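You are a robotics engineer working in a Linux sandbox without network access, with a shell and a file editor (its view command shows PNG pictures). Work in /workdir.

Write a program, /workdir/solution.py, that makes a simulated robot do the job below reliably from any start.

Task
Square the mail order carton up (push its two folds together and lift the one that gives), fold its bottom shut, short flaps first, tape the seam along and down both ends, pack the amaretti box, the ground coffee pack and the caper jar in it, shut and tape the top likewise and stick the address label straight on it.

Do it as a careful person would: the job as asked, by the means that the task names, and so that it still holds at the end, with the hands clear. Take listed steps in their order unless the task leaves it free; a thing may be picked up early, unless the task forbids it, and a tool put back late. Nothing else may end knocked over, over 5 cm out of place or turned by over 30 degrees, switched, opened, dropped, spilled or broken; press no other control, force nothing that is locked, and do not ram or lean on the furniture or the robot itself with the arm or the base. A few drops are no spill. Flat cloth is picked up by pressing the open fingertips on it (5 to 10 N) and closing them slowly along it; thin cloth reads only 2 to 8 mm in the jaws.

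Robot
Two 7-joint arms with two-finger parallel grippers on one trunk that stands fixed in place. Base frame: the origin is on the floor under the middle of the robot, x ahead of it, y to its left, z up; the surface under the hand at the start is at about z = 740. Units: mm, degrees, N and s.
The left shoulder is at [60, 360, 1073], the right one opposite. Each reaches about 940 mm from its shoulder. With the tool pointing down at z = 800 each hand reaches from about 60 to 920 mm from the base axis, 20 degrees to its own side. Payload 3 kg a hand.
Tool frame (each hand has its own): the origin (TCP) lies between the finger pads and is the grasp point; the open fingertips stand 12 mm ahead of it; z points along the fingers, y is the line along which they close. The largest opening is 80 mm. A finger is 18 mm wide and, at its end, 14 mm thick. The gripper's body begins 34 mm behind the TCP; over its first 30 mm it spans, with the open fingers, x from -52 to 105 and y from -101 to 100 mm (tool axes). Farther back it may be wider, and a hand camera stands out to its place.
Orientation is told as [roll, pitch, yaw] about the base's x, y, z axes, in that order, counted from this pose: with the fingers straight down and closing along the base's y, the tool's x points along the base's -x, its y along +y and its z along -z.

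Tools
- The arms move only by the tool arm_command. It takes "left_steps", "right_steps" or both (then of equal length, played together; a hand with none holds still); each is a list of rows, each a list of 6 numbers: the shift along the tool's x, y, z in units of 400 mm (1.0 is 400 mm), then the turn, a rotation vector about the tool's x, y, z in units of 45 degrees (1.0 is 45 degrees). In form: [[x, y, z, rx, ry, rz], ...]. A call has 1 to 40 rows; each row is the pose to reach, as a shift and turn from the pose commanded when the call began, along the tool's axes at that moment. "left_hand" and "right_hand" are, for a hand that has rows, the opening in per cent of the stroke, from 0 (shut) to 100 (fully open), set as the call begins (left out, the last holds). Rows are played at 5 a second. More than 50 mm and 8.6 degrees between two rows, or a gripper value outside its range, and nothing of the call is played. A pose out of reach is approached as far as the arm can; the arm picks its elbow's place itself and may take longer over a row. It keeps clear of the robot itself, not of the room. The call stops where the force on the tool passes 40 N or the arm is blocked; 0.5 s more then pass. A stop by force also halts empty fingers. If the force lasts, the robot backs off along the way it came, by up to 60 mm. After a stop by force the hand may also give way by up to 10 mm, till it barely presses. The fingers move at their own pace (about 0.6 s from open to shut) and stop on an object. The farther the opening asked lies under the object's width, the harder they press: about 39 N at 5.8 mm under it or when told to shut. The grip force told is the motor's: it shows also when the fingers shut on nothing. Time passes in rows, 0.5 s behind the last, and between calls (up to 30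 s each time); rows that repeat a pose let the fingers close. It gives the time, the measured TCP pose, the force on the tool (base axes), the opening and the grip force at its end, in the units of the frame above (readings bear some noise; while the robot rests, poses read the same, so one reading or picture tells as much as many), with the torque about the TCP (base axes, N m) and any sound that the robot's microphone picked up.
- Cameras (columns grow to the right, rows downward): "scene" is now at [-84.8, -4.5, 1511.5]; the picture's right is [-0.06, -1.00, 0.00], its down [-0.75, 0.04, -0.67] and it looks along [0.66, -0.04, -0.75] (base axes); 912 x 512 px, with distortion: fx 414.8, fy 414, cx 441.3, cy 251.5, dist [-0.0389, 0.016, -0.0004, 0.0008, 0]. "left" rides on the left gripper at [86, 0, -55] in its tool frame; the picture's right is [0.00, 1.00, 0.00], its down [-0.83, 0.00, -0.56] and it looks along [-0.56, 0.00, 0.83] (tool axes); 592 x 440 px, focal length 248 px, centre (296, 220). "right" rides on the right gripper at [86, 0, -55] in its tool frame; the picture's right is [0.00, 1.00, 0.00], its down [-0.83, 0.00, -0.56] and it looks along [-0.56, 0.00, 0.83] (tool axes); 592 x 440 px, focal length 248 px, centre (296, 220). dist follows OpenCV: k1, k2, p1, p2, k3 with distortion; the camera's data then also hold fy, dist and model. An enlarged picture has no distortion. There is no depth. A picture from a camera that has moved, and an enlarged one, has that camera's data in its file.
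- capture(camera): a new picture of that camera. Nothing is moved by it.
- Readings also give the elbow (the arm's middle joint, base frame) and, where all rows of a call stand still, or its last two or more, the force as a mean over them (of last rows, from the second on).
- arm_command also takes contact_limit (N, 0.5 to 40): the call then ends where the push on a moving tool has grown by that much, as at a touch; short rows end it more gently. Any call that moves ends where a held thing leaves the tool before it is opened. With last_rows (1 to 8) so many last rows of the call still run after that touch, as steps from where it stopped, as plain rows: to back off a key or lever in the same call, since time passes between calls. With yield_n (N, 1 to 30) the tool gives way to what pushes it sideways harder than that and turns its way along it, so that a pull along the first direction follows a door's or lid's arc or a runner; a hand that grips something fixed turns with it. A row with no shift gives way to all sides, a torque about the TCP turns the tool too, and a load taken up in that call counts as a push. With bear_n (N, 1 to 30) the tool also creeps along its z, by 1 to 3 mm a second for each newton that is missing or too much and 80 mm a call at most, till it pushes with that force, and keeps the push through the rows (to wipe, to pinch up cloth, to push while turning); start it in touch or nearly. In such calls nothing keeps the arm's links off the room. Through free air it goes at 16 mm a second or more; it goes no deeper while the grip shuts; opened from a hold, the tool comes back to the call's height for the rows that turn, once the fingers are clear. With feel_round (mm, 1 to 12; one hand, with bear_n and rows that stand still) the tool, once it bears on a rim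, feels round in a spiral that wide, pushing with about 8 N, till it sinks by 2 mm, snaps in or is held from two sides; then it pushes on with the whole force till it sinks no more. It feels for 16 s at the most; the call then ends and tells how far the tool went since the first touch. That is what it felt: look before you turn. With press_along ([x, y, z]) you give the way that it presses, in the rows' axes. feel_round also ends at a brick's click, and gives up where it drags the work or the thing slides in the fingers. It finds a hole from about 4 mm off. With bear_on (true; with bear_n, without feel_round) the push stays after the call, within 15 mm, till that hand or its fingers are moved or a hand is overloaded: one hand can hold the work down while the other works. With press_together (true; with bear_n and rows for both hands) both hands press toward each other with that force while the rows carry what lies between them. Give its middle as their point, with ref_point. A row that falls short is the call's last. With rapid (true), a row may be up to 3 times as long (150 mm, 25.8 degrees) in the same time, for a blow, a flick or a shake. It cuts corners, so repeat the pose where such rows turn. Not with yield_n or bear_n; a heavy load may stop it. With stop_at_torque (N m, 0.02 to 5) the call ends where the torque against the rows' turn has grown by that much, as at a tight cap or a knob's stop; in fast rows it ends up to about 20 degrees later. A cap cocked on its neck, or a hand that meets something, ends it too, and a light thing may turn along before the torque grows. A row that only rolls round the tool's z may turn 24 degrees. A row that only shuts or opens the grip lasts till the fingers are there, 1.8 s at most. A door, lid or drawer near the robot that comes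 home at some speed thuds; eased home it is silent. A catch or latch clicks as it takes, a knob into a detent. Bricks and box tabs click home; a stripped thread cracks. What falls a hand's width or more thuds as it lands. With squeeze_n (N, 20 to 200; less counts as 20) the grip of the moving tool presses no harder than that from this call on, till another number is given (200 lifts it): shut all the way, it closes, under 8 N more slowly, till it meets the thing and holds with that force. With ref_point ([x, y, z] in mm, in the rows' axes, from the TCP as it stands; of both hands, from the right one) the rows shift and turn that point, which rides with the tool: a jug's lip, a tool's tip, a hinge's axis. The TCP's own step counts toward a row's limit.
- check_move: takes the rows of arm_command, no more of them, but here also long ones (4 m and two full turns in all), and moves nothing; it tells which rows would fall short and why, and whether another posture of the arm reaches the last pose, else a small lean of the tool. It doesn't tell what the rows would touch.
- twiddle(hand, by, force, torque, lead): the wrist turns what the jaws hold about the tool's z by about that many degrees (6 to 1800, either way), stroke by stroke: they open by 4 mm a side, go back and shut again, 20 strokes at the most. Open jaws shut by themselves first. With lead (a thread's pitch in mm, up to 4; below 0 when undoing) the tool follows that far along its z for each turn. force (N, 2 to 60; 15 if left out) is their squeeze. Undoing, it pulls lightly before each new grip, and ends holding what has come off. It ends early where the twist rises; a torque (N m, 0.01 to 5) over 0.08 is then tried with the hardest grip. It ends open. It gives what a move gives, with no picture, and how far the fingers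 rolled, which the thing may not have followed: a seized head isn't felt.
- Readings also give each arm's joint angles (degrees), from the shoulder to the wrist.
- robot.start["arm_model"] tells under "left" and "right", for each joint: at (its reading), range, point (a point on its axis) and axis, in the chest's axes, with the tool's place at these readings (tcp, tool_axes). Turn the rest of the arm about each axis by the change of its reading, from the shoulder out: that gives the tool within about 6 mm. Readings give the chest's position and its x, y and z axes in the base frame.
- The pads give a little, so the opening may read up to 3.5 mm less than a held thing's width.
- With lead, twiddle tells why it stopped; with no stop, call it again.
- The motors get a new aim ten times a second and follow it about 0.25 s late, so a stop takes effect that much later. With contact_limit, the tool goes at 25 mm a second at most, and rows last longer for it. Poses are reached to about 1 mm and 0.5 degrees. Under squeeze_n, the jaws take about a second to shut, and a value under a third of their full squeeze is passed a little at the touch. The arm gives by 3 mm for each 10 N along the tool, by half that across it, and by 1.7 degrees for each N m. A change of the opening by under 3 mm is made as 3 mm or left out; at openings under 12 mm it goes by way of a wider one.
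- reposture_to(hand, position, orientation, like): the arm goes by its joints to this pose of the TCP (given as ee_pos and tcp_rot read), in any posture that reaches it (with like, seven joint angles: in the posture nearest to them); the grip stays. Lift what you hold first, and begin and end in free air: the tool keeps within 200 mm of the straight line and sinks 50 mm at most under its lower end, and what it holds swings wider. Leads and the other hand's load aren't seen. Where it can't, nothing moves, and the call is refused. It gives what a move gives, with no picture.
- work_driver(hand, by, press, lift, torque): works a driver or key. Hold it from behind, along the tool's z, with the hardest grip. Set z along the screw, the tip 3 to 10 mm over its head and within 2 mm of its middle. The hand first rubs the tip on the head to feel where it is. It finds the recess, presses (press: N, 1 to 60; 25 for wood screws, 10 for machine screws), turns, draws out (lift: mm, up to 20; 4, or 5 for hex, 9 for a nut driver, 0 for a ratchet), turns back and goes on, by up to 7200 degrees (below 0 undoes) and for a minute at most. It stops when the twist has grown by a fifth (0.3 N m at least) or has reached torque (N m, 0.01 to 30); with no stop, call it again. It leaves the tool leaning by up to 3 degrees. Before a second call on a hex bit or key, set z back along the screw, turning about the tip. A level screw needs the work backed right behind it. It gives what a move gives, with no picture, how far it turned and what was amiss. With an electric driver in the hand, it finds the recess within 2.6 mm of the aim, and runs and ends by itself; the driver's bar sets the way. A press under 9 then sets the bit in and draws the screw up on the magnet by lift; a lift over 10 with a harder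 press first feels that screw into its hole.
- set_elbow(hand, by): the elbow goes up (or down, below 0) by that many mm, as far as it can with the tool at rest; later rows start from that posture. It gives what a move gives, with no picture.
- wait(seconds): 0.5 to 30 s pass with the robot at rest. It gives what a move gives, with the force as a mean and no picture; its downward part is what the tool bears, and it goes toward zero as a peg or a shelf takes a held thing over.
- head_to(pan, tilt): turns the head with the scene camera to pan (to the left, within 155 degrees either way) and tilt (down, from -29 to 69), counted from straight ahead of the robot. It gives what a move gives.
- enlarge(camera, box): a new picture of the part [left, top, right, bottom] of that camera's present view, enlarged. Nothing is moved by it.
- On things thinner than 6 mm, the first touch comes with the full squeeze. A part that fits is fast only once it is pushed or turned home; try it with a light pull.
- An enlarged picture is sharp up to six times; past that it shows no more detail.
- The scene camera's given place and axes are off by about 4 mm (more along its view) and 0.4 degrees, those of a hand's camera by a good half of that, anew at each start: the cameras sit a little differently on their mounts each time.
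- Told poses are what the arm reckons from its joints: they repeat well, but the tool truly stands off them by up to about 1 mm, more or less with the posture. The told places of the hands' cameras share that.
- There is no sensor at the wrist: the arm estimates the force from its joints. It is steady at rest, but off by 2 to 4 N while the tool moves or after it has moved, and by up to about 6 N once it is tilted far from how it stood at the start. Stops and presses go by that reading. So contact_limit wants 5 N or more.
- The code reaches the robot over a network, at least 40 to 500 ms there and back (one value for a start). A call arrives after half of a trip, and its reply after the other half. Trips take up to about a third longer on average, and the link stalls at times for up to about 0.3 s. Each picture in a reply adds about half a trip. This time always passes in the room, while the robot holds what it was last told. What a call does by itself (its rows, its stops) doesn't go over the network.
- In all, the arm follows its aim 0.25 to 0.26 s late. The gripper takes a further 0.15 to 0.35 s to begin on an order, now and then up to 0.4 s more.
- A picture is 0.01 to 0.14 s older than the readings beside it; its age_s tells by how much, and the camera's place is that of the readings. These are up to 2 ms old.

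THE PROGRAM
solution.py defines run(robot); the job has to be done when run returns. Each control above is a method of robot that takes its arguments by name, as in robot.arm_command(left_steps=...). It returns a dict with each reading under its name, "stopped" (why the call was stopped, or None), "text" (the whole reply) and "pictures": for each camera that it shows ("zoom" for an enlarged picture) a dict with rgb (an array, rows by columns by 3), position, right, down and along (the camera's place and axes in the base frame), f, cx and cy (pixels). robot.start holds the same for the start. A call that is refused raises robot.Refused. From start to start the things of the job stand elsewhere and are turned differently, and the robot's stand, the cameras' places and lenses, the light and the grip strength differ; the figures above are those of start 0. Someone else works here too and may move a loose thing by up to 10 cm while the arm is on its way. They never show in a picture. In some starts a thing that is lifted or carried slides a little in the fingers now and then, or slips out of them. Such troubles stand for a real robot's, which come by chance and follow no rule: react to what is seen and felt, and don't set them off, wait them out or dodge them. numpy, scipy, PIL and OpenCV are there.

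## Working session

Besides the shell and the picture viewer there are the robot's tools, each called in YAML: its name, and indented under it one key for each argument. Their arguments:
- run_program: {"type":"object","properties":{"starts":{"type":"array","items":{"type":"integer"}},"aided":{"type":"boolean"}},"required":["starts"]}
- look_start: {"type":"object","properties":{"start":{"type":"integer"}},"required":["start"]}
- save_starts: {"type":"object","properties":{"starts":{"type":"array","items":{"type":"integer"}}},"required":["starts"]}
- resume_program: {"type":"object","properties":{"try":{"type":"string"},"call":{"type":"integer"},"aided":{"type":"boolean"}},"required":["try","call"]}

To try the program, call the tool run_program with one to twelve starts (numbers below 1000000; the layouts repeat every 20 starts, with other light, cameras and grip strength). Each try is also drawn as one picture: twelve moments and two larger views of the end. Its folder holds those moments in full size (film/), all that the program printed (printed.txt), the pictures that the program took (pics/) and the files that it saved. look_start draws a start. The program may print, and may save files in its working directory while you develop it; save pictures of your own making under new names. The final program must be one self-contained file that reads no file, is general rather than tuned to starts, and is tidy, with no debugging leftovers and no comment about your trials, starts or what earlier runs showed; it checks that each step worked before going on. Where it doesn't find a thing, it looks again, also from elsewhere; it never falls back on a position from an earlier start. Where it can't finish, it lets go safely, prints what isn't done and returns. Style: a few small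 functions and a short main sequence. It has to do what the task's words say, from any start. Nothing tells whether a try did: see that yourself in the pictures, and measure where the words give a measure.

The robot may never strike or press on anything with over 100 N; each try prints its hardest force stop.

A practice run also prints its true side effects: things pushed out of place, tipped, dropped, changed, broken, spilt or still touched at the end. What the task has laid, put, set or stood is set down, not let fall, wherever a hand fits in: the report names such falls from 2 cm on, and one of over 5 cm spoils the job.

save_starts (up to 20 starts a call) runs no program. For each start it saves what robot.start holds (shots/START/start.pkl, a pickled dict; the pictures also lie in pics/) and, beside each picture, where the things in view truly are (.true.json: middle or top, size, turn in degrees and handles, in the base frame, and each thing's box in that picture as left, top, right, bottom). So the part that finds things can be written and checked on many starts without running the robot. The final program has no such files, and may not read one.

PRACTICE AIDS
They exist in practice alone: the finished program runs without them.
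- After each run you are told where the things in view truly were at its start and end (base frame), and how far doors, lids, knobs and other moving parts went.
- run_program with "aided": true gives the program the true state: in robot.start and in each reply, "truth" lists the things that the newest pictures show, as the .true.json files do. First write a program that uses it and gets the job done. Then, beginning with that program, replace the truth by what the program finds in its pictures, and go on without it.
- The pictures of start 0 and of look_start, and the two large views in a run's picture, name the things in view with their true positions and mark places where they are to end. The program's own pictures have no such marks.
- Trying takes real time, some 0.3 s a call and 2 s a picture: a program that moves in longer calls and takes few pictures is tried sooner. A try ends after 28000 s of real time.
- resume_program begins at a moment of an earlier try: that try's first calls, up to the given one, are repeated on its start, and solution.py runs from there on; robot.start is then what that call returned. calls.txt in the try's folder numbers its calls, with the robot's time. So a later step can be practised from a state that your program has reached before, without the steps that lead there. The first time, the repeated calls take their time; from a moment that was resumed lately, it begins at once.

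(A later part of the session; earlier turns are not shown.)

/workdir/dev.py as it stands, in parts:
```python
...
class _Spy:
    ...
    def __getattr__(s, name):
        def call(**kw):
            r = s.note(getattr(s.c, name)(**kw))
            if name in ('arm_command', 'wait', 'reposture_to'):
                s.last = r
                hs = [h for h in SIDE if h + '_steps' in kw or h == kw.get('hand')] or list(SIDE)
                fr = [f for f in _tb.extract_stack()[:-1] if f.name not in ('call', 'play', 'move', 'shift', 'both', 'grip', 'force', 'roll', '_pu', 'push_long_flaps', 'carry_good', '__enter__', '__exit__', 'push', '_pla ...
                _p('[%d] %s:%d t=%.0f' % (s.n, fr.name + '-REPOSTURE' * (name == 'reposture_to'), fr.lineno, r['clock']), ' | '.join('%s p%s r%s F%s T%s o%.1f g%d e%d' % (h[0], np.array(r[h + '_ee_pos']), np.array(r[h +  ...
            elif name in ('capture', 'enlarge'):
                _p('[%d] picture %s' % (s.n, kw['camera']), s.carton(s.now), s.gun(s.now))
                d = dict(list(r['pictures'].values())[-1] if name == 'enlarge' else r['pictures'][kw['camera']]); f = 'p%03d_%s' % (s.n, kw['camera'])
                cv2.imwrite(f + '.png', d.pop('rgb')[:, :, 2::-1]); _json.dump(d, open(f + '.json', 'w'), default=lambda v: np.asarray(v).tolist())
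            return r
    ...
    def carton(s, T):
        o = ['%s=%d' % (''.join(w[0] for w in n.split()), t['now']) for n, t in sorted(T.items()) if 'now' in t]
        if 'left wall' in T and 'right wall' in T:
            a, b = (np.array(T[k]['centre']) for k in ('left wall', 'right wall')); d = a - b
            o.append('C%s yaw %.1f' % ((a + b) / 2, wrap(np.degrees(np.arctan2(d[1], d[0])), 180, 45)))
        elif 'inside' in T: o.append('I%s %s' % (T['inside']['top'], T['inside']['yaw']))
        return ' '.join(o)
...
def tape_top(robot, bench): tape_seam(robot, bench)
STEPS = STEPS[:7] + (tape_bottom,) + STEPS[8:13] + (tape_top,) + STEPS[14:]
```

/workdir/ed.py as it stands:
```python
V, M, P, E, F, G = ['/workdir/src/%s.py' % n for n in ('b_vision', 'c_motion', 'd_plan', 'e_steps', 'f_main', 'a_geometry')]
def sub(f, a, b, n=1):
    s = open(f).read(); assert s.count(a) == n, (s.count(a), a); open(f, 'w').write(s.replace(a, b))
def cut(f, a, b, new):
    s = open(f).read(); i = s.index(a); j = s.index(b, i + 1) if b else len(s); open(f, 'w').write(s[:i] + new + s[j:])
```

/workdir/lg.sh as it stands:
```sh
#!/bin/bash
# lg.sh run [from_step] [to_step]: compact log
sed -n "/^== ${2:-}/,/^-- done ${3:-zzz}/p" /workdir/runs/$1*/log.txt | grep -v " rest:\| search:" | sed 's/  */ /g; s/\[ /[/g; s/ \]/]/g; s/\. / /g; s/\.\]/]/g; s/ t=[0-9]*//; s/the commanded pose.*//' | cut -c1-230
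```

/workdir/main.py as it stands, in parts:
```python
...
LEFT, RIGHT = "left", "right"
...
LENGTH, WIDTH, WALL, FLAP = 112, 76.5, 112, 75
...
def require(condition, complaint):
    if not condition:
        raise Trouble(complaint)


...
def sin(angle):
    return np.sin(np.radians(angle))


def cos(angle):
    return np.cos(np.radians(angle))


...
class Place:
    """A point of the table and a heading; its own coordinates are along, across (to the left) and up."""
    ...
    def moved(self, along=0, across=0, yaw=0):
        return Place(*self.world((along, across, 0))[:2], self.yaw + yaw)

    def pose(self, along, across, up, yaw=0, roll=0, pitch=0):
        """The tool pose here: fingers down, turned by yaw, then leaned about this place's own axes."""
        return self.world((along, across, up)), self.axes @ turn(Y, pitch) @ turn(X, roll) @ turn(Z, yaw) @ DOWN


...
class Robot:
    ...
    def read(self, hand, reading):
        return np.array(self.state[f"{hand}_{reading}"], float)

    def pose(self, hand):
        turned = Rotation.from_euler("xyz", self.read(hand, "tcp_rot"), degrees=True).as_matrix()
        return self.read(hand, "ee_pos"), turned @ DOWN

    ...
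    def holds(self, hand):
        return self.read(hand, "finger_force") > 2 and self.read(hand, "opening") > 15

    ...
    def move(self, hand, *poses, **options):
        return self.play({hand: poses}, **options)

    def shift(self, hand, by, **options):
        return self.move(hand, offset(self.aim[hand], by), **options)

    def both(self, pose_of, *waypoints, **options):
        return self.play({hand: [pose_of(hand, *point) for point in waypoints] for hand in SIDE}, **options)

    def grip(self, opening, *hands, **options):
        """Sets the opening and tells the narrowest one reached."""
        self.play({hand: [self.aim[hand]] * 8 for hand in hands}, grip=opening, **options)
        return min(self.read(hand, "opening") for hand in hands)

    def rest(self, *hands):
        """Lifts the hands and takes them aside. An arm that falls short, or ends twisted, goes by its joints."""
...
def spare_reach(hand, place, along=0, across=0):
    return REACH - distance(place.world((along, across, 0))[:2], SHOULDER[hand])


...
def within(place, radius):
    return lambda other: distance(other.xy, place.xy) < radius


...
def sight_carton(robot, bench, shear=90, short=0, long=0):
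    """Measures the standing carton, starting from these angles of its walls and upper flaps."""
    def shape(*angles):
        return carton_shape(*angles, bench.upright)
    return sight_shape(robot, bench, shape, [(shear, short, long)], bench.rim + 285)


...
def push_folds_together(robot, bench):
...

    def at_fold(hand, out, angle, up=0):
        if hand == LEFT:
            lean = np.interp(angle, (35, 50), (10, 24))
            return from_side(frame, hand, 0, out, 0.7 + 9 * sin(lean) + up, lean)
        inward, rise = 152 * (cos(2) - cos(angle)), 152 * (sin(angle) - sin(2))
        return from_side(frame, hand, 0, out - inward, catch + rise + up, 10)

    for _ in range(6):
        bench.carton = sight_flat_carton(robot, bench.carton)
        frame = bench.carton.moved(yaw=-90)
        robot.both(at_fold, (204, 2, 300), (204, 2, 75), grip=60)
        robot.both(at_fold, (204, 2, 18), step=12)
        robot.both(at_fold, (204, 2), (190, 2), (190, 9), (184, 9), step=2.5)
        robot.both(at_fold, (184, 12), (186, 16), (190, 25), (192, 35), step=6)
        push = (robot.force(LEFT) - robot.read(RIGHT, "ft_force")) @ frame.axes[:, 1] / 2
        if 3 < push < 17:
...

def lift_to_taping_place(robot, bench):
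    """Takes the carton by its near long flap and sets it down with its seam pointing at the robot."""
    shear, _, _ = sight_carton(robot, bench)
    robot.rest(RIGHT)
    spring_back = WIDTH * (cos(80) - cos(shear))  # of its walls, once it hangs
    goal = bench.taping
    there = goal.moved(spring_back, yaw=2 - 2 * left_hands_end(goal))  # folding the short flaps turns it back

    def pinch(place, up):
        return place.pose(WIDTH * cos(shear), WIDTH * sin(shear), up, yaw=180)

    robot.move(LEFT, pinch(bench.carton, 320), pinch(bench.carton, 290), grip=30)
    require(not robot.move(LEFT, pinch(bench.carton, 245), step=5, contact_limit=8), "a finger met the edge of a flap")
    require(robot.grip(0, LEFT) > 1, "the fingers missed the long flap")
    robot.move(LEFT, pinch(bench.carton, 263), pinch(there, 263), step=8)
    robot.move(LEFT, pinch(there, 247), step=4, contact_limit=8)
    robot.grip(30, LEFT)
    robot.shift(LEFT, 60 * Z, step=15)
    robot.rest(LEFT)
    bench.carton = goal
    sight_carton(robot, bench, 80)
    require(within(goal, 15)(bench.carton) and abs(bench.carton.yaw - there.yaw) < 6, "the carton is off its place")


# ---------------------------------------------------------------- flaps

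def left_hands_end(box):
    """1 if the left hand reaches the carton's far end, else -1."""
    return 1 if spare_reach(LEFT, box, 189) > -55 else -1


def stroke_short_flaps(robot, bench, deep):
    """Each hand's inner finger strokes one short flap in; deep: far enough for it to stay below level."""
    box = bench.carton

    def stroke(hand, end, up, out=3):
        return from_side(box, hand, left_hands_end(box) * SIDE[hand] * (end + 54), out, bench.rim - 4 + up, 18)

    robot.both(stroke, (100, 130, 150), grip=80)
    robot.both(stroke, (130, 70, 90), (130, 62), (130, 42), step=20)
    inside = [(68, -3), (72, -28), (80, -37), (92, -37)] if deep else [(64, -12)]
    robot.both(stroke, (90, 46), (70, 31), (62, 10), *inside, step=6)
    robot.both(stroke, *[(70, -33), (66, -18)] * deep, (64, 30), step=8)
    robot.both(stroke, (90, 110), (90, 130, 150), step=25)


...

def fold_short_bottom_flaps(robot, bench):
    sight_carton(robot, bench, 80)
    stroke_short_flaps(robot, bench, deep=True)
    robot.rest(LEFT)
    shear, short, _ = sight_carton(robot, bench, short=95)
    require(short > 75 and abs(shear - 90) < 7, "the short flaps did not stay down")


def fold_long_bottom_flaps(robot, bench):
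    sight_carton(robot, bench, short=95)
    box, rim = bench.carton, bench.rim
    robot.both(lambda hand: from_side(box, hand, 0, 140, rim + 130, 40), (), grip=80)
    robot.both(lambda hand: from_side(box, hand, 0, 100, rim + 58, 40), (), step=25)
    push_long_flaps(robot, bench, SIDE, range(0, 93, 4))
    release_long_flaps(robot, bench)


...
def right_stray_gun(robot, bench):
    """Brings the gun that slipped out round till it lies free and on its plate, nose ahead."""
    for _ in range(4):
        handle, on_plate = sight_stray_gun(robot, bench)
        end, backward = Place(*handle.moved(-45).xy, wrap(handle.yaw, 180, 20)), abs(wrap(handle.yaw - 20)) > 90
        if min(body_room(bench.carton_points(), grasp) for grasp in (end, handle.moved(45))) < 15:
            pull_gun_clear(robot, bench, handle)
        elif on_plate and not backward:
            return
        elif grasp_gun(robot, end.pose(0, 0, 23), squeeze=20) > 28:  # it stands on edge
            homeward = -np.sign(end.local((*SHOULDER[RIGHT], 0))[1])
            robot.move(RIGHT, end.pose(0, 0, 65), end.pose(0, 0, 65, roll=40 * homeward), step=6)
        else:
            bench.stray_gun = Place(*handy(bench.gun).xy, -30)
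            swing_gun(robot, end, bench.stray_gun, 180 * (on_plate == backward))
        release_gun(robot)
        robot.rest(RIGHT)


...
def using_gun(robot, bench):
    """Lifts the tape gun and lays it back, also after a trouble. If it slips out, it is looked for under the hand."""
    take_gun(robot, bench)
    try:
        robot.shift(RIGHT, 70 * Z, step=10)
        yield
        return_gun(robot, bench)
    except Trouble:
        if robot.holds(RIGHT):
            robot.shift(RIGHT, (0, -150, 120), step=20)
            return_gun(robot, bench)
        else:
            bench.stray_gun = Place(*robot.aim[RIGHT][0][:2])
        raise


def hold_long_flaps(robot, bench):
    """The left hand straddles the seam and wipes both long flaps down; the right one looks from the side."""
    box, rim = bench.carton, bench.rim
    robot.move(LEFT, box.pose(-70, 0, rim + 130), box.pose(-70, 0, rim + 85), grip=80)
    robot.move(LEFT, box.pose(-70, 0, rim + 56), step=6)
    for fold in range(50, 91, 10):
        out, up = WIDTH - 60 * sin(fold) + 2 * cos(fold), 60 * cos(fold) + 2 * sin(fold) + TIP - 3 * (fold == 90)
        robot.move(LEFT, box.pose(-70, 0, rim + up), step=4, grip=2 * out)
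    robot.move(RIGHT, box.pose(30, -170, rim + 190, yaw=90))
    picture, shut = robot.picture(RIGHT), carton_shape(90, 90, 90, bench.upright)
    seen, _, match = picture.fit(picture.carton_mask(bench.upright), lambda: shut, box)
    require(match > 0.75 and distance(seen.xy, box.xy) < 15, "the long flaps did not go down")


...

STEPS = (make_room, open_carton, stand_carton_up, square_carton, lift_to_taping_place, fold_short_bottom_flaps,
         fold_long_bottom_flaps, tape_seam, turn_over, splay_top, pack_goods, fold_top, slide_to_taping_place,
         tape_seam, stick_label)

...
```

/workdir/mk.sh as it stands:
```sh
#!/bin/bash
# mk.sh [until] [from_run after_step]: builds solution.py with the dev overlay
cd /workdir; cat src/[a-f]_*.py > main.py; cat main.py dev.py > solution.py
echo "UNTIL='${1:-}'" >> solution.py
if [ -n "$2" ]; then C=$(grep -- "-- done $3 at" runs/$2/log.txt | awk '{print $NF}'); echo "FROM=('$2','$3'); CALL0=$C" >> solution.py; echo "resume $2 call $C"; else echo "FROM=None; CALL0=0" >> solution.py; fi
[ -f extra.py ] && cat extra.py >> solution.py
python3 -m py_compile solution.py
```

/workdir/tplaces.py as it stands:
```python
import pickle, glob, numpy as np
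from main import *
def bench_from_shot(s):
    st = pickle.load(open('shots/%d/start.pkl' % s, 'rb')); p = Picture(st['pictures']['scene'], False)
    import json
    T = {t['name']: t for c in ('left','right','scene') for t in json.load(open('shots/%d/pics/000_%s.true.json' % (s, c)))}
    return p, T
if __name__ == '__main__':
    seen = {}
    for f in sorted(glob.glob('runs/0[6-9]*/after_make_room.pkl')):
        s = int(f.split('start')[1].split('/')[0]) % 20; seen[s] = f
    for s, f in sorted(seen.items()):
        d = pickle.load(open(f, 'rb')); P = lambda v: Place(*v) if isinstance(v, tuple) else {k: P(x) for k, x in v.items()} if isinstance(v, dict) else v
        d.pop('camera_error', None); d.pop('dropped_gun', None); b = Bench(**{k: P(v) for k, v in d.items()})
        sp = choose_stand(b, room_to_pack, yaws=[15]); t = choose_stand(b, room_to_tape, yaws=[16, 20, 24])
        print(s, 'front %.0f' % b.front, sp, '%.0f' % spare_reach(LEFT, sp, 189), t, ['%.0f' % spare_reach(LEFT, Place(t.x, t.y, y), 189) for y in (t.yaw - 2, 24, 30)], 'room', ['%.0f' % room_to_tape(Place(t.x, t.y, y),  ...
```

```bash
cd /workdir; python3 - <<'E'
from ed import *
sub(E, 'yaws=[16, 20, 24])', 'yaws=[16, 24])')
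cut(E, 'def lift_to_taping_place(robot, bench):', '# ---------------------------------------------------------------- flaps', '''def move_by_flap(robot, bench, goal, short):
    """Unless the carton stands at the goal, lifts it there by its left long flap. short: its short flaps' fold."""
    def is_there():
        return within(goal, 15)(bench.carton) and abs(bench.carton.yaw - goal.yaw) < 6

    def pinch(place, up):
        return place.pose(WIDTH * cos(shear), WIDTH * sin(shear), up, yaw=180)

    shear, _, _ = sight_carton(robot, bench, 85, short)
    if is_there():
        return
    robot.rest(RIGHT)
    there = goal if short else goal.moved(WIDTH * (cos(80) - cos(shear)))  # open walls spring back once they hang
    robot.move(LEFT, pinch(bench.carton, 320), pinch(bench.carton, 290), grip=30)
    require(not robot.move(LEFT, pinch(bench.carton, 245), step=5, contact_limit=8), "a finger met the edge of a flap")
    require(robot.grip(0, LEFT) > 1, "the fingers missed the long flap")
    robot.move(LEFT, pinch(bench.carton, 263), pinch(there, 263), step=8)
    robot.move(LEFT, pinch(there, 247), step=4, contact_limit=8)
    robot.grip(30, LEFT)
    robot.shift(LEFT, 60 * Z, step=15)
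    robot.rest(LEFT)
    bench.carton = goal
    sight_carton(robot, bench, 80, short)
    require(is_there(), "the carton is off its place")


''')
cut(E, 'def left_hands_end(box):', 'def stroke_short_flaps', '''def left_hands_end(box, margin=0):
    """1 if the left hand reaches the carton's far end, else -1."""
    return 1 if spare_reach(LEFT, box, 189) > margin - 70 else -1


''')
sub(E, 'robot.both(stroke, (130, 70, 90), (130, 62), (130, 42), step=20)', 'robot.both(stroke, (143, 70, 90), (130, 62), (130, 42), step=20)')
sub(E, '''def fold_short_bottom_flaps(robot, bench):
    sight_carton(robot, bench, 80)
''', '''def fold_short_bottom_flaps(robot, bench):
    """Where the right hand has to take the far end, the carton points straight ahead, so the arms don't cross."""
    place = bench.taping if left_hands_end(bench.taping, margin=10) > 0 else Place(*bench.taping.xy, 6)
    move_by_flap(robot, bench, place, short=0)
''')
sub(E, '''def fold_long_bottom_flaps(robot, bench):
    sight_carton(robot, bench, short=95)
''', '''def fold_long_bottom_flaps(robot, bench):
    move_by_flap(robot, bench, bench.taping, short=95)
''')
sub(E, '''    robot.move(LEFT, box.pose(-70, 0, rim + 56), step=6)
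''', '''    robot.call("set_elbow", hand=LEFT, by=80)  # takes the forearm out of the right elbow's way
    robot.move(LEFT, box.pose(-70, 0, rim + 56), step=6)
''')
sub(E, '''        if robot.holds(RIGHT):
            robot.shift(RIGHT, (0, -150, 120), step=20)
''', '''        if robot.holds(RIGHT):
            robot.rest(LEFT)
            robot.shift(RIGHT, (0, -150, 120), step=20)
''')
sub(F, '''STEPS = (make_room, open_carton, stand_carton_up, square_carton, lift_to_taping_place, fold_short_bottom_flaps,
         fold_long_bottom_flaps, tape_seam, turn_over, splay_top, pack_goods, fold_top, slide_to_taping_place,
         tape_seam, stick_label)''', '''STEPS = (make_room, open_carton, stand_carton_up, square_carton, fold_short_bottom_flaps, fold_long_bottom_flaps,
         tape_seam, turn_over, splay_top, pack_goods, fold_top, slide_to_taping_place, tape_seam, stick_label)''')
sub(F, 'for _ in range(4):', 'for _ in range(6):')
s=open('dev.py').read()
s=s.replace("STEPS = STEPS[:7] + (tape_bottom,) + STEPS[8:13] + (tape_top,) + STEPS[14:]","STEPS = STEPS[:6] + (tape_bottom,) + STEPS[7:12] + (tape_top,) + STEPS[13:]")
s=s.replace("if name in ('arm_command', 'wait', 'reposture_to'):","if name in ('arm_command', 'wait', 'reposture_to', 'set_elbow'):")
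s=s.replace("if fr.name == 'rest' else ''","if fr.name in ('rest', 'hold_long_flaps') else ''")
s=s.replace("r['text'].split('clock:')[0].strip()[:200])","(r['stopped'] or '')[:120])")
open('dev.py','w').write(s)
E
./mk.sh; sed -i 's/yaws=\[16, 20, 24\]/yaws=[16, 24]/' tplaces.py off.py; python3 tplaces.py
```

```text
0 front 370 Place(x=550, y=-170, yaw=15) -52 Place(x=555, y=-170, yaw=24) ['-37', '-32', '-15'] room ['-6', '4', '14', '22']
1 front 322 Place(x=505, y=-215, yaw=15) -44 Place(x=555, y=-205, yaw=24) ['-58', '-52', '-34'] room ['1', '11', '14', '14']
2 front 514 Place(x=620, y=-105, yaw=15) -76 Place(x=620, y=-200, yaw=16) ['-129', '-103', '-85'] room ['12', '1', '-8', '-15']
3 front 370 Place(x=550, y=-170, yaw=15) -52 Place(x=555, y=-170, yaw=24) ['-37', '-32', '-15'] room ['-6', '4', '14', '22']
4 front 370 Place(x=525, y=-180, yaw=15) -38 Place(x=545, y=-180, yaw=24) ['-35', '-29', '-12'] room ['-7', '3', '13', '21']
5 front 374 Place(x=550, y=-170, yaw=15) -52 Place(x=555, y=-170, yaw=24) ['-37', '-32', '-15'] room ['-6', '4', '14', '22']
6 front 418 Place(x=550, y=-170, yaw=15) -52 Place(x=555, y=-170, yaw=24) ['-37', '-32', '-15'] room ['-6', '4', '14', '22']
7 front 470 Place(x=570, y=-160, yaw=15) -63 Place(x=575, y=-190, yaw=24) ['-65', '-60', '-42'] room ['4', '13', '24', '29']
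8 front 514 Place(x=620, y=-105, yaw=15) -76 Place(x=620, y=-200, yaw=16) ['-129', '-103', '-85'] room ['12', '1', '-8', '-15']
9 front 370 Place(x=550, y=-170, yaw=15) -52 Place(x=555, y=-170, yaw=24) ['-37', '-32', '-15'] room ['-6', '4', '14', '22']
10 front 322 Place(x=530, y=-170, yaw=15) -36 Place(x=535, y=-230, yaw=24) ['-57', '-51', '-33'] room ['-12', '-4', '15', '29']
11 front 518 Place(x=620, y=-105, yaw=15) -76 Place(x=620, y=-200, yaw=16) ['-129', '-103', '-85'] room ['12', '1', '-8', '-15']
12 front 418 Place(x=550, y=-170, yaw=15) -52 Place(x=555, y=-170, yaw=24) ['-37', '-32', '-15'] room ['-6', '4', '14', '22']
13 front 414 Place(x=550, y=-170, yaw=15) -52 Place(x=555, y=-170, yaw=24) ['-37', '-32', '-15'] room ['-6', '4', '14', '22']
14 front 370 Place(x=525, y=-190, yaw=15) -44 Place(x=555, y=-170, yaw=24) ['-37', '-32', '-15'] room ['-6', '4', '14', '14']
15 front 466 Place(x=570, y=-155, yaw=15) -60 Place(x=570, y=-170, yaw=24) ['-50', '-44', '-27'] room ['-1', '8', '18', '26']
16 front 322 Place(x=550, y=-170, yaw=15) -52 Place(x=555, y=-170, yaw=24) ['-37', '-32', '-15'] room ['-6', '4', '14', '22']
17 front 426 Place(x=520, y=-205, yaw=15) -49 Place(x=545, y=-195, yaw=24) ['-44', '-38', '-21'] room ['-4', '6', '12', '15']
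18 front 466 Place(x=565, y=-160, yaw=15) -58 Place(x=570, y=-170, yaw=24) ['-50', '-44', '-27'] room ['-1', '8', '18', '26']
19 front 418 Place(x=550, y=-170, yaw=15) -52 Place(x=550, y=-190, yaw=24) ['-45', '-39', '-22'] room ['-3', '7', '17', '24']
```

```bash
cd /workdir; for s in 107 101 114 115 116; do echo "#### $s"; grep -n "TROUBLE" runs/095_start$s/log.txt | cut -c1-200; done; ./lg.sh 095_start107 stick_label zzz | cut -c1-200 | head -50
```

```text
#### 107
650:!! TROUBLE <run_path>.Trouble: the arm was stopped: stopped in row 2 (right hand): the force on the tool passed its limit at 40 N (the readings are from after the stop); the commanded pose is now 
#### 101
46:!! TROUBLE <run_path>.Trouble: the arm was stopped: stopped in row 3 (left hand): the held thing left the tool; the commanded pose is now the measured one
61:!! TROUBLE <run_path>.Trouble: something is in the way of the ground coffee pack
#### 114
373:!! TROUBLE <run_path>.Trouble: something is in the way of the amaretti box
#### 115
172:!! TROUBLE <run_path>.Trouble: the arm was stopped: stopped in row 4 (right hand): the held thing left the tool; the commanded pose is now the measured one
390:!! TROUBLE <run_path>.Trouble: something is in the way of the amaretti box
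534:!! TROUBLE <run_path>.Trouble: the arm was stopped: stopped in row 3 (right hand): the held thing left the tool; the commanded pose is now the measured one
#### 116
44:!! TROUBLE <run_path>.Trouble: the fingers missed the ground coffee pack
412:!! TROUBLE <run_path>.Trouble: the arm was stopped: stopped in row 3 (left hand): the held thing left the tool; the commanded pose is now the measured one
== stick_label
[450] label_on_carton:1532 r p[558.6 -148.1 1069.1] r[0 0 20] F[0.9 1.3 -0.2] T[-2 14 12] o51.5 g0 e1390 
[451] picture right btf=90 bw=92 fbf=90 ftf=90 lbf=89 ltf=89 lw=87 rbf=89 rtf=89 rw=87 C[573 -182.5 797] yaw 20.1 
[453] picture right bbf=90 btf=90 bw=92 fbf=90 ftf=90 lbf=89 ltf=89 lw=87 rtf=89 rw=87 C[573 -182.5 797] yaw 20.1 
 saw carton (570.5 -182.1 20.3) [91.5 90 76.5] match 0.98
[454] slide_carton:1437 l p[517.5 -44.9 979.5] r[0 -25 -70] F[1.3 -0.9 0.4] T[10 -8 15] o80.0 g0 e1370 | r p[620.9 -319.1 980.5] r[0 -25 110] F[-1.8 3 0.8] T[-19 -8 -10] o79.5 g0 e1359 
[455] slide_carton:1438 l p[532.8 -79.5 841.2] r[0 -25 -70] F[0.9 -1.6 0.3] T[18 3 5] o80.0 g0 e1300 | r p[609.2 -286.3 840.1] r[0 -25 110] F[-0.4 2.2 1.1] T[-20 -8 2] o79.5 g0 e1315 
[456] slide_carton:1439 l p[566.5 -174 846.1] r[0 -25 -70] F[2.4 -1.9 -0.4] T[33 -8 1] o80.0 g0 e1253 | r p[643.8 -381 845.7] r[0 -25 110] F[-0.9 1.8 0.6] T[-18 -4 -8] o79.5 g0 e1296 
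[457] slide_carton:1440 l p[554.1 -140.6 980.8] r[0 -25 -70] F[1.3 -0.9 -0.7] T[21 -8 6] o80.0 g0 e1330 | r p[655.7 -412.6 980.6] r[0 -25 110] F[0.2 2.1 0.6] T[-11 7 -13] o79.5 g0 e1333 
[460] picture right bbf=90 btf=90 bw=92 fbf=90 ftf=90 lbf=89 ltf=89 lw=87 rtf=89 rw=87 C[607 -275.5 797] yaw 20.1 
 saw carton (605.2 -274.9 20.3) [92.6 90 77] match 0.98
[462] picture right btf=90 bw=92 fbf=90 ftf=90 ltf=89 rbf=89 rtf=89 rw=87 I[604.0, -276.0, 748.0] 20.0 
 saw label (790.1 -19.8 8.5) err -0.9 1.2 -0.5 match 0.98
[463] peel_label:1491 r p[678.1 -38 889.1] r[-40 0 98] F[2.7 2.3 1.3] T[-24 36 -13] o29.5 g0 e1285 
[464] peel_label:1492 r p[709.2 -33.6 837.1] r[-40 0 99] F[2.2 2.8 2.6] T[-22 20 -23] o29.5 g0 e1237 
[465] peel_label:1493 r p[738.5 -28.9 818.5] r[-40 0 99] F[2.5 1.6 1.1] T[-9 15 3] o29.5 g0 e1211 
[466] peel_label:1494 r p[742.7 -28.6 824.6] r[-40 0 99] F[-1.8 0.9 2.7] T[-25 36 -18] o16.1 g1 e1214 
[467] peel_label:1495 r p[750.4 -27.7 839.1] r[-40 0 98] F[2.6 2.5 0.6] T[-11 22 -14] o15.5 g0 e1219 
[468] peel_label:1496 r p[751.6 -27.5 839.2] r[-40 0 98] F[5 3.2 2.8] T[-11 0 -18] o0.6 g5 e1218 
[469] peel_label:1497 r p[749.6 -28 839.2] r[-40 0 98] F[1.8 3.1 2.5] T[-26 20 -14] o0.6 g5 e1220 
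!! TROUBLE <run_path>.Trouble: the arm was stopped: stopped in row 2 (right hand): the force on the tool passed its limit at 40 N (the readings are from after the stop); 
[470] picture scene bbf=90 btf=90 bw=92 fbf=90 ftf=90 ltf=89 rbf=89 rtf=89 rw=87 
[471] let_go:506 l p[451.2 420 1100] r[0 0 0] F[0.1 -1 0.2] T[15 -6 -2] o80.0 g0 e1386 
[472] let_go:507 l p[451 419.8 1160] r[0 0 0] F[1.1 0.4 -0.8] T[-5 -1 -17] o80.0 g0 e1384 
[473] let_go:506 r p[749.7 -28.1 839.2] r[-40 0 98] F[1.9 2.9 2.1] T[-24 22 -17] o12.5 g0 e1220 
[474] let_go:507 r p[721.2 -31.7 888.6] r[-40 0 99] F[2.8 1.9 1.6] T[-7 47 -6] o12.5 g0 e1268 
[477] label_on_carton:1532 r p[592.6 -240.4 1069] r[0 0 20] F[-0.1 -1.9 0.1] T[23 1 -4] o12.5 g0 e1388 
[478] picture right bbf=90 btf=90 bw=92 fbf=90 ftf=90 lbf=89 ltf=89 lw=87 rbf=89 rtf=89 rw=87 C[607 -275.5 797] yaw 20.1 
[480] picture right bbf=90 btf=90 bw=92 fbf=90 ftf=90 lbf=89 ltf=89 lw=87 rbf=89 rtf=89 rw=87 C[607 -275.5 797] yaw 20.1 
 saw carton (605.2 -274.9 20.3) [92.2 90 75.8] match 0.98
[482] picture right bbf=90 btf=90 bw=92 fbf=90 ftf=90 ltf=89 rbf=89 rtf=89 rw=87 
 saw label (787.5 -20.6 8.6) err -0.5 0.4 -0.4 match 0.98
[483] peel_label:1491 r p[674 -38.3 890.4] r[-40 0 99] F[2.4 0.5 1.4] T[-8 26 -9] o30.5 g0 e1295 
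[484] peel_label:1492 r p[705.3 -33 839.5] r[-40 0 99] F[0.9 1.3 0.7] T[-5 6 0] o30.5 g0 e1249 
[485] peel_label:1493 r p[735 -27.9 820.1] r[-40 0 99] F[2.6 1.4 2] T[-20 26 -1] o30.5 g0 e1219 
[486] peel_label:1494 r p[740.5 -28.2 826.3] r[-40 0 99] F[1.9 2 2] T[-18 24 6] o15.6 g0 e1220 
[487] peel_label:1495 r p[747.1 -26.9 839.9] r[-40 0 99] F[3.1 1.9 1.4] T[-29 30 -7] o15.6 g0 e1224 
[488] peel_label:1496 r p[748.1 -26.5 841.4] r[-40 0 99] F[4.9 2 3.5] T[-13 16 -1] o0.4 g22 e1225 
[489] peel_label:1497 r p[703.5 -33.3 899.9] r[-40 0 99] F[3.2 2.8 0.7] T[-25 10 -28] o0.4 g23 e1286 
[490] peel_label:1498 r p[702.9 -33.6 989.9] r[-40 0 99] F[2 3.1 1] T[-22 18 -28] o0.4 g23 e1325 
[491] lay_label:1509 r p[601.6 -237.9 992.6] r[-30 0 110] F[0.6 3 2.6] T[-34 28 -15] o0.4 g23 e1389 
[492] lay_label:1510 r p[556.4 -254.1 884.6] r[-30 0 110] F[3.5 2.4 6.1] T[-5 23 8] o0.4 g23 e1364 
[493] lay_label:1511 l p[611.8 -112.7 939.4] r[0 -45 -80] F[0.9 -3.5 -0.3] T[21 -31 10] o0.2 g0 e1298 
[494] lay_label:1512 l p[626.1 -196.9 877.9] r[0 -45 -79] F[2.1 -3.2 0.3] T[27 8 11] o0.2 g0 e1222 
[495] lay_label:1513 l p[626.6 -196.3 869.9] r[0 -45 -80] F[1.1 -2.2 7.1] T[23 -19 32] o0.2 g0 e1218 
[496] lay_label:1514 r p[555.3 -255.4 883.6] r[-30 0 110] F[1.2 1.6 3] T[-13 28 -4] o16.4 g0 e1364 
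[497] lay_label:1515 r p[540.8 -260.8 883.7] r[-30 0 110] F[1.4 3.2 2.4] T[-35 26 -10] o16.4 g0 e1368 
[498] lay_label:1517 r p[512.9 -271.1 908.5] r[-30 0 110] F[2.9 2.6 1.3] T[-12 42 -2] o16.4 g0 e1384 
[499] lay_label:1518 r p[533.1 -323.6 1008.2] r[0 0 110] F[0 0.9 0.4] T[6 3 7] o16.4 g0 e1362 
[501] rest-REPOSTURE:499 r p[450 -559.5 1099.8] r[0 0 0] F[1.1 1.2 -0.5] T[5 4 8] o16.4 g0 e1392 [3 -23 -27 136 -12 66 -18] 
```

run_program:
  starts: [113,117,119,108,127,120,121,122,123,124,125,126]
  aided: true

```text
start 113: the program ran to its end; ended at 1068 s after 530 calls; force stops 0; side effects: amaretti box was let fall 3 cm into its place; ground coffee pack was let fall 3 cm into its place; picture: runs/103_start113/film.png
truly, at the start (base frame, mm): mail order carton middle [733.0, -137.0, 742.0], turned -95.0 degrees; amaretti box middle [487.0, 154.0, 765.0], turned -95.0 degrees; mail order carton inside top [684.0, -132.0, 818.0], turned -95.0 degrees; ground coffee pack middle [496.0, 27.0, 762.0], turned -168.0 degrees; caper jar middle [575.0, 182.0, 770.0], turned 153.0 degrees; address label middle [751.0, 91.0, 815.0], turned -107.0 degrees; mail order carton back bottom flap middle [627.0, -278.0, 751.0], turned to 0.0 degrees (shut 90.0, open 0.0); mail order carton right bottom flap middle [628.0, -313.0, 744.0], turned to -0.0 degrees (shut 90.0, open 0.0); mail order carton back wall middle [720.0, -286.0, 751.0], turned to 178.0 degrees (shut 90.0, open 0.0); mail order carton front bottom flap middle [640.0, -129.0, 742.0], turned to 0.0 degrees (shut 90.0, open 0.0); mail order carton left bottom flap middle [647.0, -94.0, 748.0], turned to 0.0 degrees (shut 90.0, open 0.0); mail order carton left wall middle [736.0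, -102.0, 748.0], turned to 2.0 degrees (shut 90.0, open 0.0); mail order carton back top flap middle [814.0, -294.0, 751.0], turned to 0.0 degrees (shut 90.0, open 0.0); label feeder middle [776.0, 84.0, 777.0], turned -107.0 degrees; red tape gun middle [608.0, -618.0, 769.0], turned 9.0 degrees; mail order carton front top flap middle [827.0, -145.0, 742.0], turned to 0.0 degrees (shut 90.0, open 0.0)
truly, at the end (base frame, mm): mail order carton middle [519.0, -100.0, 797.0], turned 24.0 degrees; amaretti box middle [496.0, -180.0, 772.0], turned -156.0 degrees; mail order carton inside top [550.0, -171.0, 748.0], turned 24.0 degrees; ground coffee pack middle [598.0, -132.0, 770.0], turned -155.0 degrees; caper jar middle [578.0, -212.0, 773.0], turned 140.0 degrees; address label middle [535.0, -137.0, 855.0], turned -66.0 degrees; red tape gun middle [610.0, -620.0, 769.0], turned 9.0 degrees; mail order carton left top flap middle [485.0, -198.0, 849.0], turned to 89.7 degrees (shut 90.0, open 0.0)
truly, parts that move: mail order carton back bottom flap turns from 90 (shut) to 0 (open) degrees: 0 at the start, -15.1 to 90.3 on the way, 90 at the end; mail order carton right bottom flap turns from 90 (shut) to 0 (open) degrees: -0 at the start, -0.7 to 171.8 on the way, 89.7 at the end; mail order carton back wall turns from 90 (shut) to 0 (open) degrees: 178 at the start, 45 to 178 on the way, 92.5 at the end; mail order carton front bottom flap turns from 90 (shut) to 0 (open) degrees: 0 at the start, -2.1 to 90.3 on the way, 90 at the end; mail order carton left bottom flap turns from 90 (shut) to 0 (open) degrees: 0 at the start, -0.5 to 168.1 on the way, 89.7 at the end; mail order carton left wall turns from 90 (shut) to 0 (open) degrees: 2 at the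 start, 2 to 135 on the way, 87.5 at the end; mail order carton back top flap turns from 90 (shut) to 0 (open) degrees: 0 at the start, -104.1 to 90.3 on the way, 89.9 at the end; mail order carton front top flap turns from 90 (shut) to 0 (open) degrees: 0 at the start, -104.2 to 90.3 on the way, 90 at the end
stick_label: the label is not on the carton
stick_label: the label is not to be seen
reached stick_label call 530
clock 1067.6 real 1405 s

start 117: the program ran to its end; ended at 1152 s after 461 calls; force stops 0; side effects: amaretti box was let fall 3 cm into its place; ground coffee pack was let fall 3 cm into its place; picture: runs/103_start117/film.png
truly, at the start (base frame, mm): mail order carton middle [565.0, -227.0, 742.0], turned -71.0 degrees; amaretti box middle [486.0, 65.0, 765.0], turned 100.0 degrees; mail order carton inside top [518.0, -243.0, 818.0], turned -71.0 degrees; ground coffee pack middle [514.0, 263.0, 762.0], turned 57.0 degrees; caper jar middle [637.0, 212.0, 770.0], turned -33.0 degrees; address label middle [602.0, 64.0, 815.0], turned -120.0 degrees; mail order carton left bottom flap middle [469.0, -222.0, 748.0], turned to 0.0 degrees (shut 90.0, open 0.0); mail order carton front bottom flap middle [476.0, -257.0, 742.0], turned to 0.0 degrees (shut 90.0, open 0.0); mail order carton left wall middle [554.0, -194.0, 748.0], turned to 2.0 degrees (shut 90.0, open 0.0); mail order carton back bottom flap middle [524.0, -399.0, 751.0], turned to 0.0 degrees (shut 90.0, open 0.0); mail order carton left top flap middle [639.0, -165.0, 748.0], turned to 0.0 degrees (shut 90.0, open 0.0); mail order carton back wall middle [613.0, -369.0, 751.0], turned to 178.0 degrees (shut 90.0, open 0.0); label feeder middle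 [625.0, 51.0, 777.0], turned -120.0 degrees; mail order carton front top flap middle [654.0, -197.0, 742.0], turned to 0.0 degrees (shut 90.0, open 0.0); mail order carton back top flap middle [702.0, -339.0, 751.0], turned to 0.0 degrees (shut 90.0, open 0.0); red tape gun middle [628.0, -569.0, 769.0], turned 32.0 degrees
truly, at the end (base frame, mm): mail order carton middle [482.0, -177.0, 797.0], turned 13.0 degrees; amaretti box middle [444.0, -247.0, 772.0], turned 13.0 degrees; mail order carton inside top [499.0, -252.0, 748.0], turned 13.0 degrees; ground coffee pack middle [552.0, -220.0, 770.0], turned -167.0 degrees; caper jar middle [519.0, -296.0, 773.0], turned -67.0 degrees; address label middle [602.0, 64.0, 815.0], turned -120.0 degrees; mail order carton back top flap middle [516.0, -298.0, 879.0], turned to 47.2 degrees (shut 90.0, open 0.0); mail order carton left top flap middle [430.0, -266.0, 850.0], turned to 88.6 degrees (shut 90.0, open 0.0); mail order carton back wall middle [522.0, -325.0, 797.0], turned to 92.5 degrees (shut 90.0, open 0.0); mail order carton left wall middle [393.0, -276.0, 797.0], turned to 87.5 degrees (shut 90.0, open 0.0); mail order carton front top flap middle [488.0, -204.0, 879.0], turned to 46.5 degrees (shut 90.0, open 0.0); mail order carton right top flap middle [574.0, -236.0, 850.0], turned to 88.6 degrees (shut 90.0, open 0.0)
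truly, parts that move: mail order carton left bottom flap turns from 90 (shut) to 0 (open) degrees: 0 at the start, 0 to 172 on the way, 89.7 at the end; mail order carton front bottom flap turns from 90 (shut) to 0 (open) degrees: 0 at the start, -2.2 to 90.4 on the way, 90 at the end; mail order carton left wall turns from 90 (shut) to 0 (open) degrees: 2 at the start, 2 to 97.6 on the way, 87.5 at the end; mail order carton back bottom flap turns from 90 (shut) to 0 (open) degrees: 0 at the start, -11.8 to 90.4 on the way, 90 at the end; mail order carton left top flap turns from 90 (shut) to 0 (open) degrees: 0 at the start, -1.6 to 111.4 on the way, 88.6 at the end; mail order carton back wall turns from 90 (shut) to 0 (open) degrees: 178 at the start, 82.4 to 178 on the way, 92.5 at the end; mail order carton front top flap turns from 90 (shut) to 0 (open) degrees: 0 at the start, -106.1 to 90.1 on the way, 46.5 at the end; mail order carton back top flap turns from 90 (shut) to 0 (open) degrees: 0 at the start, -104.2 to 90.1 on the way, 47.2 at the end
pack_good: the fingers missed the caper jar
tape_top: the arm was stopped: stopped in row 23 (right hand): the held thing left the tool; the commanded pose is now the measured one
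tape_top: the tape gun lies too close to the carton
tape_top: the tape gun lies too close to the carton
tape_top: the tape gun lies too close to the carton
tape_top: the tape gun lies too close to the carton
tape_top: the tape gun lies too close to the carton
FAILED in tape_top call 460 GivenUp()
clock 1151.7 real 1292 s

start 119: the program ran to its end; ended at 1084 s after 478 calls; force stops 0; side effects: amaretti box was let fall 3 cm into its place; ground coffee pack was let fall 2 cm into its place; picture: runs/103_start119/film.png
truly, at the start (base frame, mm): mail order carton middle [571.0, -210.0, 742.0], turned -103.0 degrees; amaretti box middle [503.0, 119.0, 765.0], turned -88.0 degrees; mail order carton inside top [523.0, -200.0, 818.0], turned -103.0 degrees; ground coffee pack middle [558.0, -6.0, 762.0], turned -70.0 degrees; caper jar middle [537.0, 238.0, 770.0], turned 99.0 degrees; address label middle [733.0, -4.0, 815.0], turned -110.0 degrees; mail order carton back wall middle [538.0, -357.0, 751.0], turned to 178.0 degrees (shut 90.0, open 0.0); mail order carton back bottom flap middle [447.0, -336.0, 751.0], turned to 0.0 degrees (shut 90.0, open 0.0); mail order carton back top flap middle [630.0, -377.0, 751.0], turned to 0.0 degrees (shut 90.0, open 0.0); mail order carton left wall middle [579.0, -176.0, 748.0], turned to 2.0 degrees (shut 90.0, open 0.0); mail order carton right bottom flap middle [443.0, -371.0, 744.0], turned to -0.0 degrees (shut 90.0, open 0.0); mail order carton front bottom flap middle [480.0, -190.0, 742.0], turned to 0.0 degrees (shut 90.0, open 0.0); mail order carton left bottom flap middle [491.0, -156.0, 748.0], turned to 0.0 degrees (shut 90.0, open 0.0); mail order carton front top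 flap middle [663.0, -231.0, 742.0], turned to 0.0 degrees (shut 90.0, open 0.0); mail order carton left top flap middle [667.0, -196.0, 748.0], turned to 0.0 degrees (shut 90.0, open 0.0); label feeder middle [758.0, -12.0, 777.0], turned -110.0 degrees
truly, at the end (base frame, mm): mail order carton middle [533.0, -162.0, 797.0], turned 26.0 degrees; amaretti box middle [515.0, -241.0, 772.0], turned -154.0 degrees; ground coffee pack middle [614.0, -188.0, 770.0], turned 26.0 degrees; caper jar middle [593.0, -272.0, 773.0], turned 82.0 degrees; address label middle [551.0, -198.0, 855.0], turned -64.0 degrees; mail order carton left top flap middle [502.0, -260.0, 849.0], turned to 89.7 degrees (shut 90.0, open 0.0); mail order carton back top flap middle [588.0, -263.0, 853.0], turned to 89.9 degrees (shut 90.0, open 0.0); mail order carton left wall middle [468.0, -278.0, 797.0], turned to 87.6 degrees (shut 90.0, open 0.0); mail order carton back wall middle [605.0, -297.0, 797.0], turned to 92.4 degrees (shut 90.0, open 0.0); red tape gun middle [721.0, -607.0, 769.0], turned 26.0 degrees
truly, parts that move: mail order carton back wall turns from 90 (shut) to 0 (open) degrees: 178 at the start, 45 to 178 on the way, 92.4 at the end; mail order carton back bottom flap turns from 90 (shut) to 0 (open) degrees: 0 at the start, -20.1 to 90.5 on the way, 90 at the end; mail order carton back top flap turns from 90 (shut) to 0 (open) degrees: 0 at the start, -104.2 to 90.1 on the way, 89.9 at the end; mail order carton left wall turns from 90 (shut) to 0 (open) degrees: 2 at the start, 2 to 135 on the way, 87.6 at the end; mail order carton right bottom flap turns from 90 (shut) to 0 (open) degrees: -0 at the start, -0 to 172 on the way, 89.7 at the end; mail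 order carton front bottom flap turns from 90 (shut) to 0 (open) degrees: 0 at the start, -2.1 to 90.5 on the way, 90 at the end; mail order carton left bottom flap turns from 90 (shut) to 0 (open) degrees: 0 at the start, -0.4 to 169.6 on the way, 89.7 at the end; mail order carton front top flap turns from 90 (shut) to 0 (open) degrees: 0 at the start, -104.2 to 90.1 on the way, 89.9 at the end
reached stick_label call 478
clock 1084.1 real 1438 s

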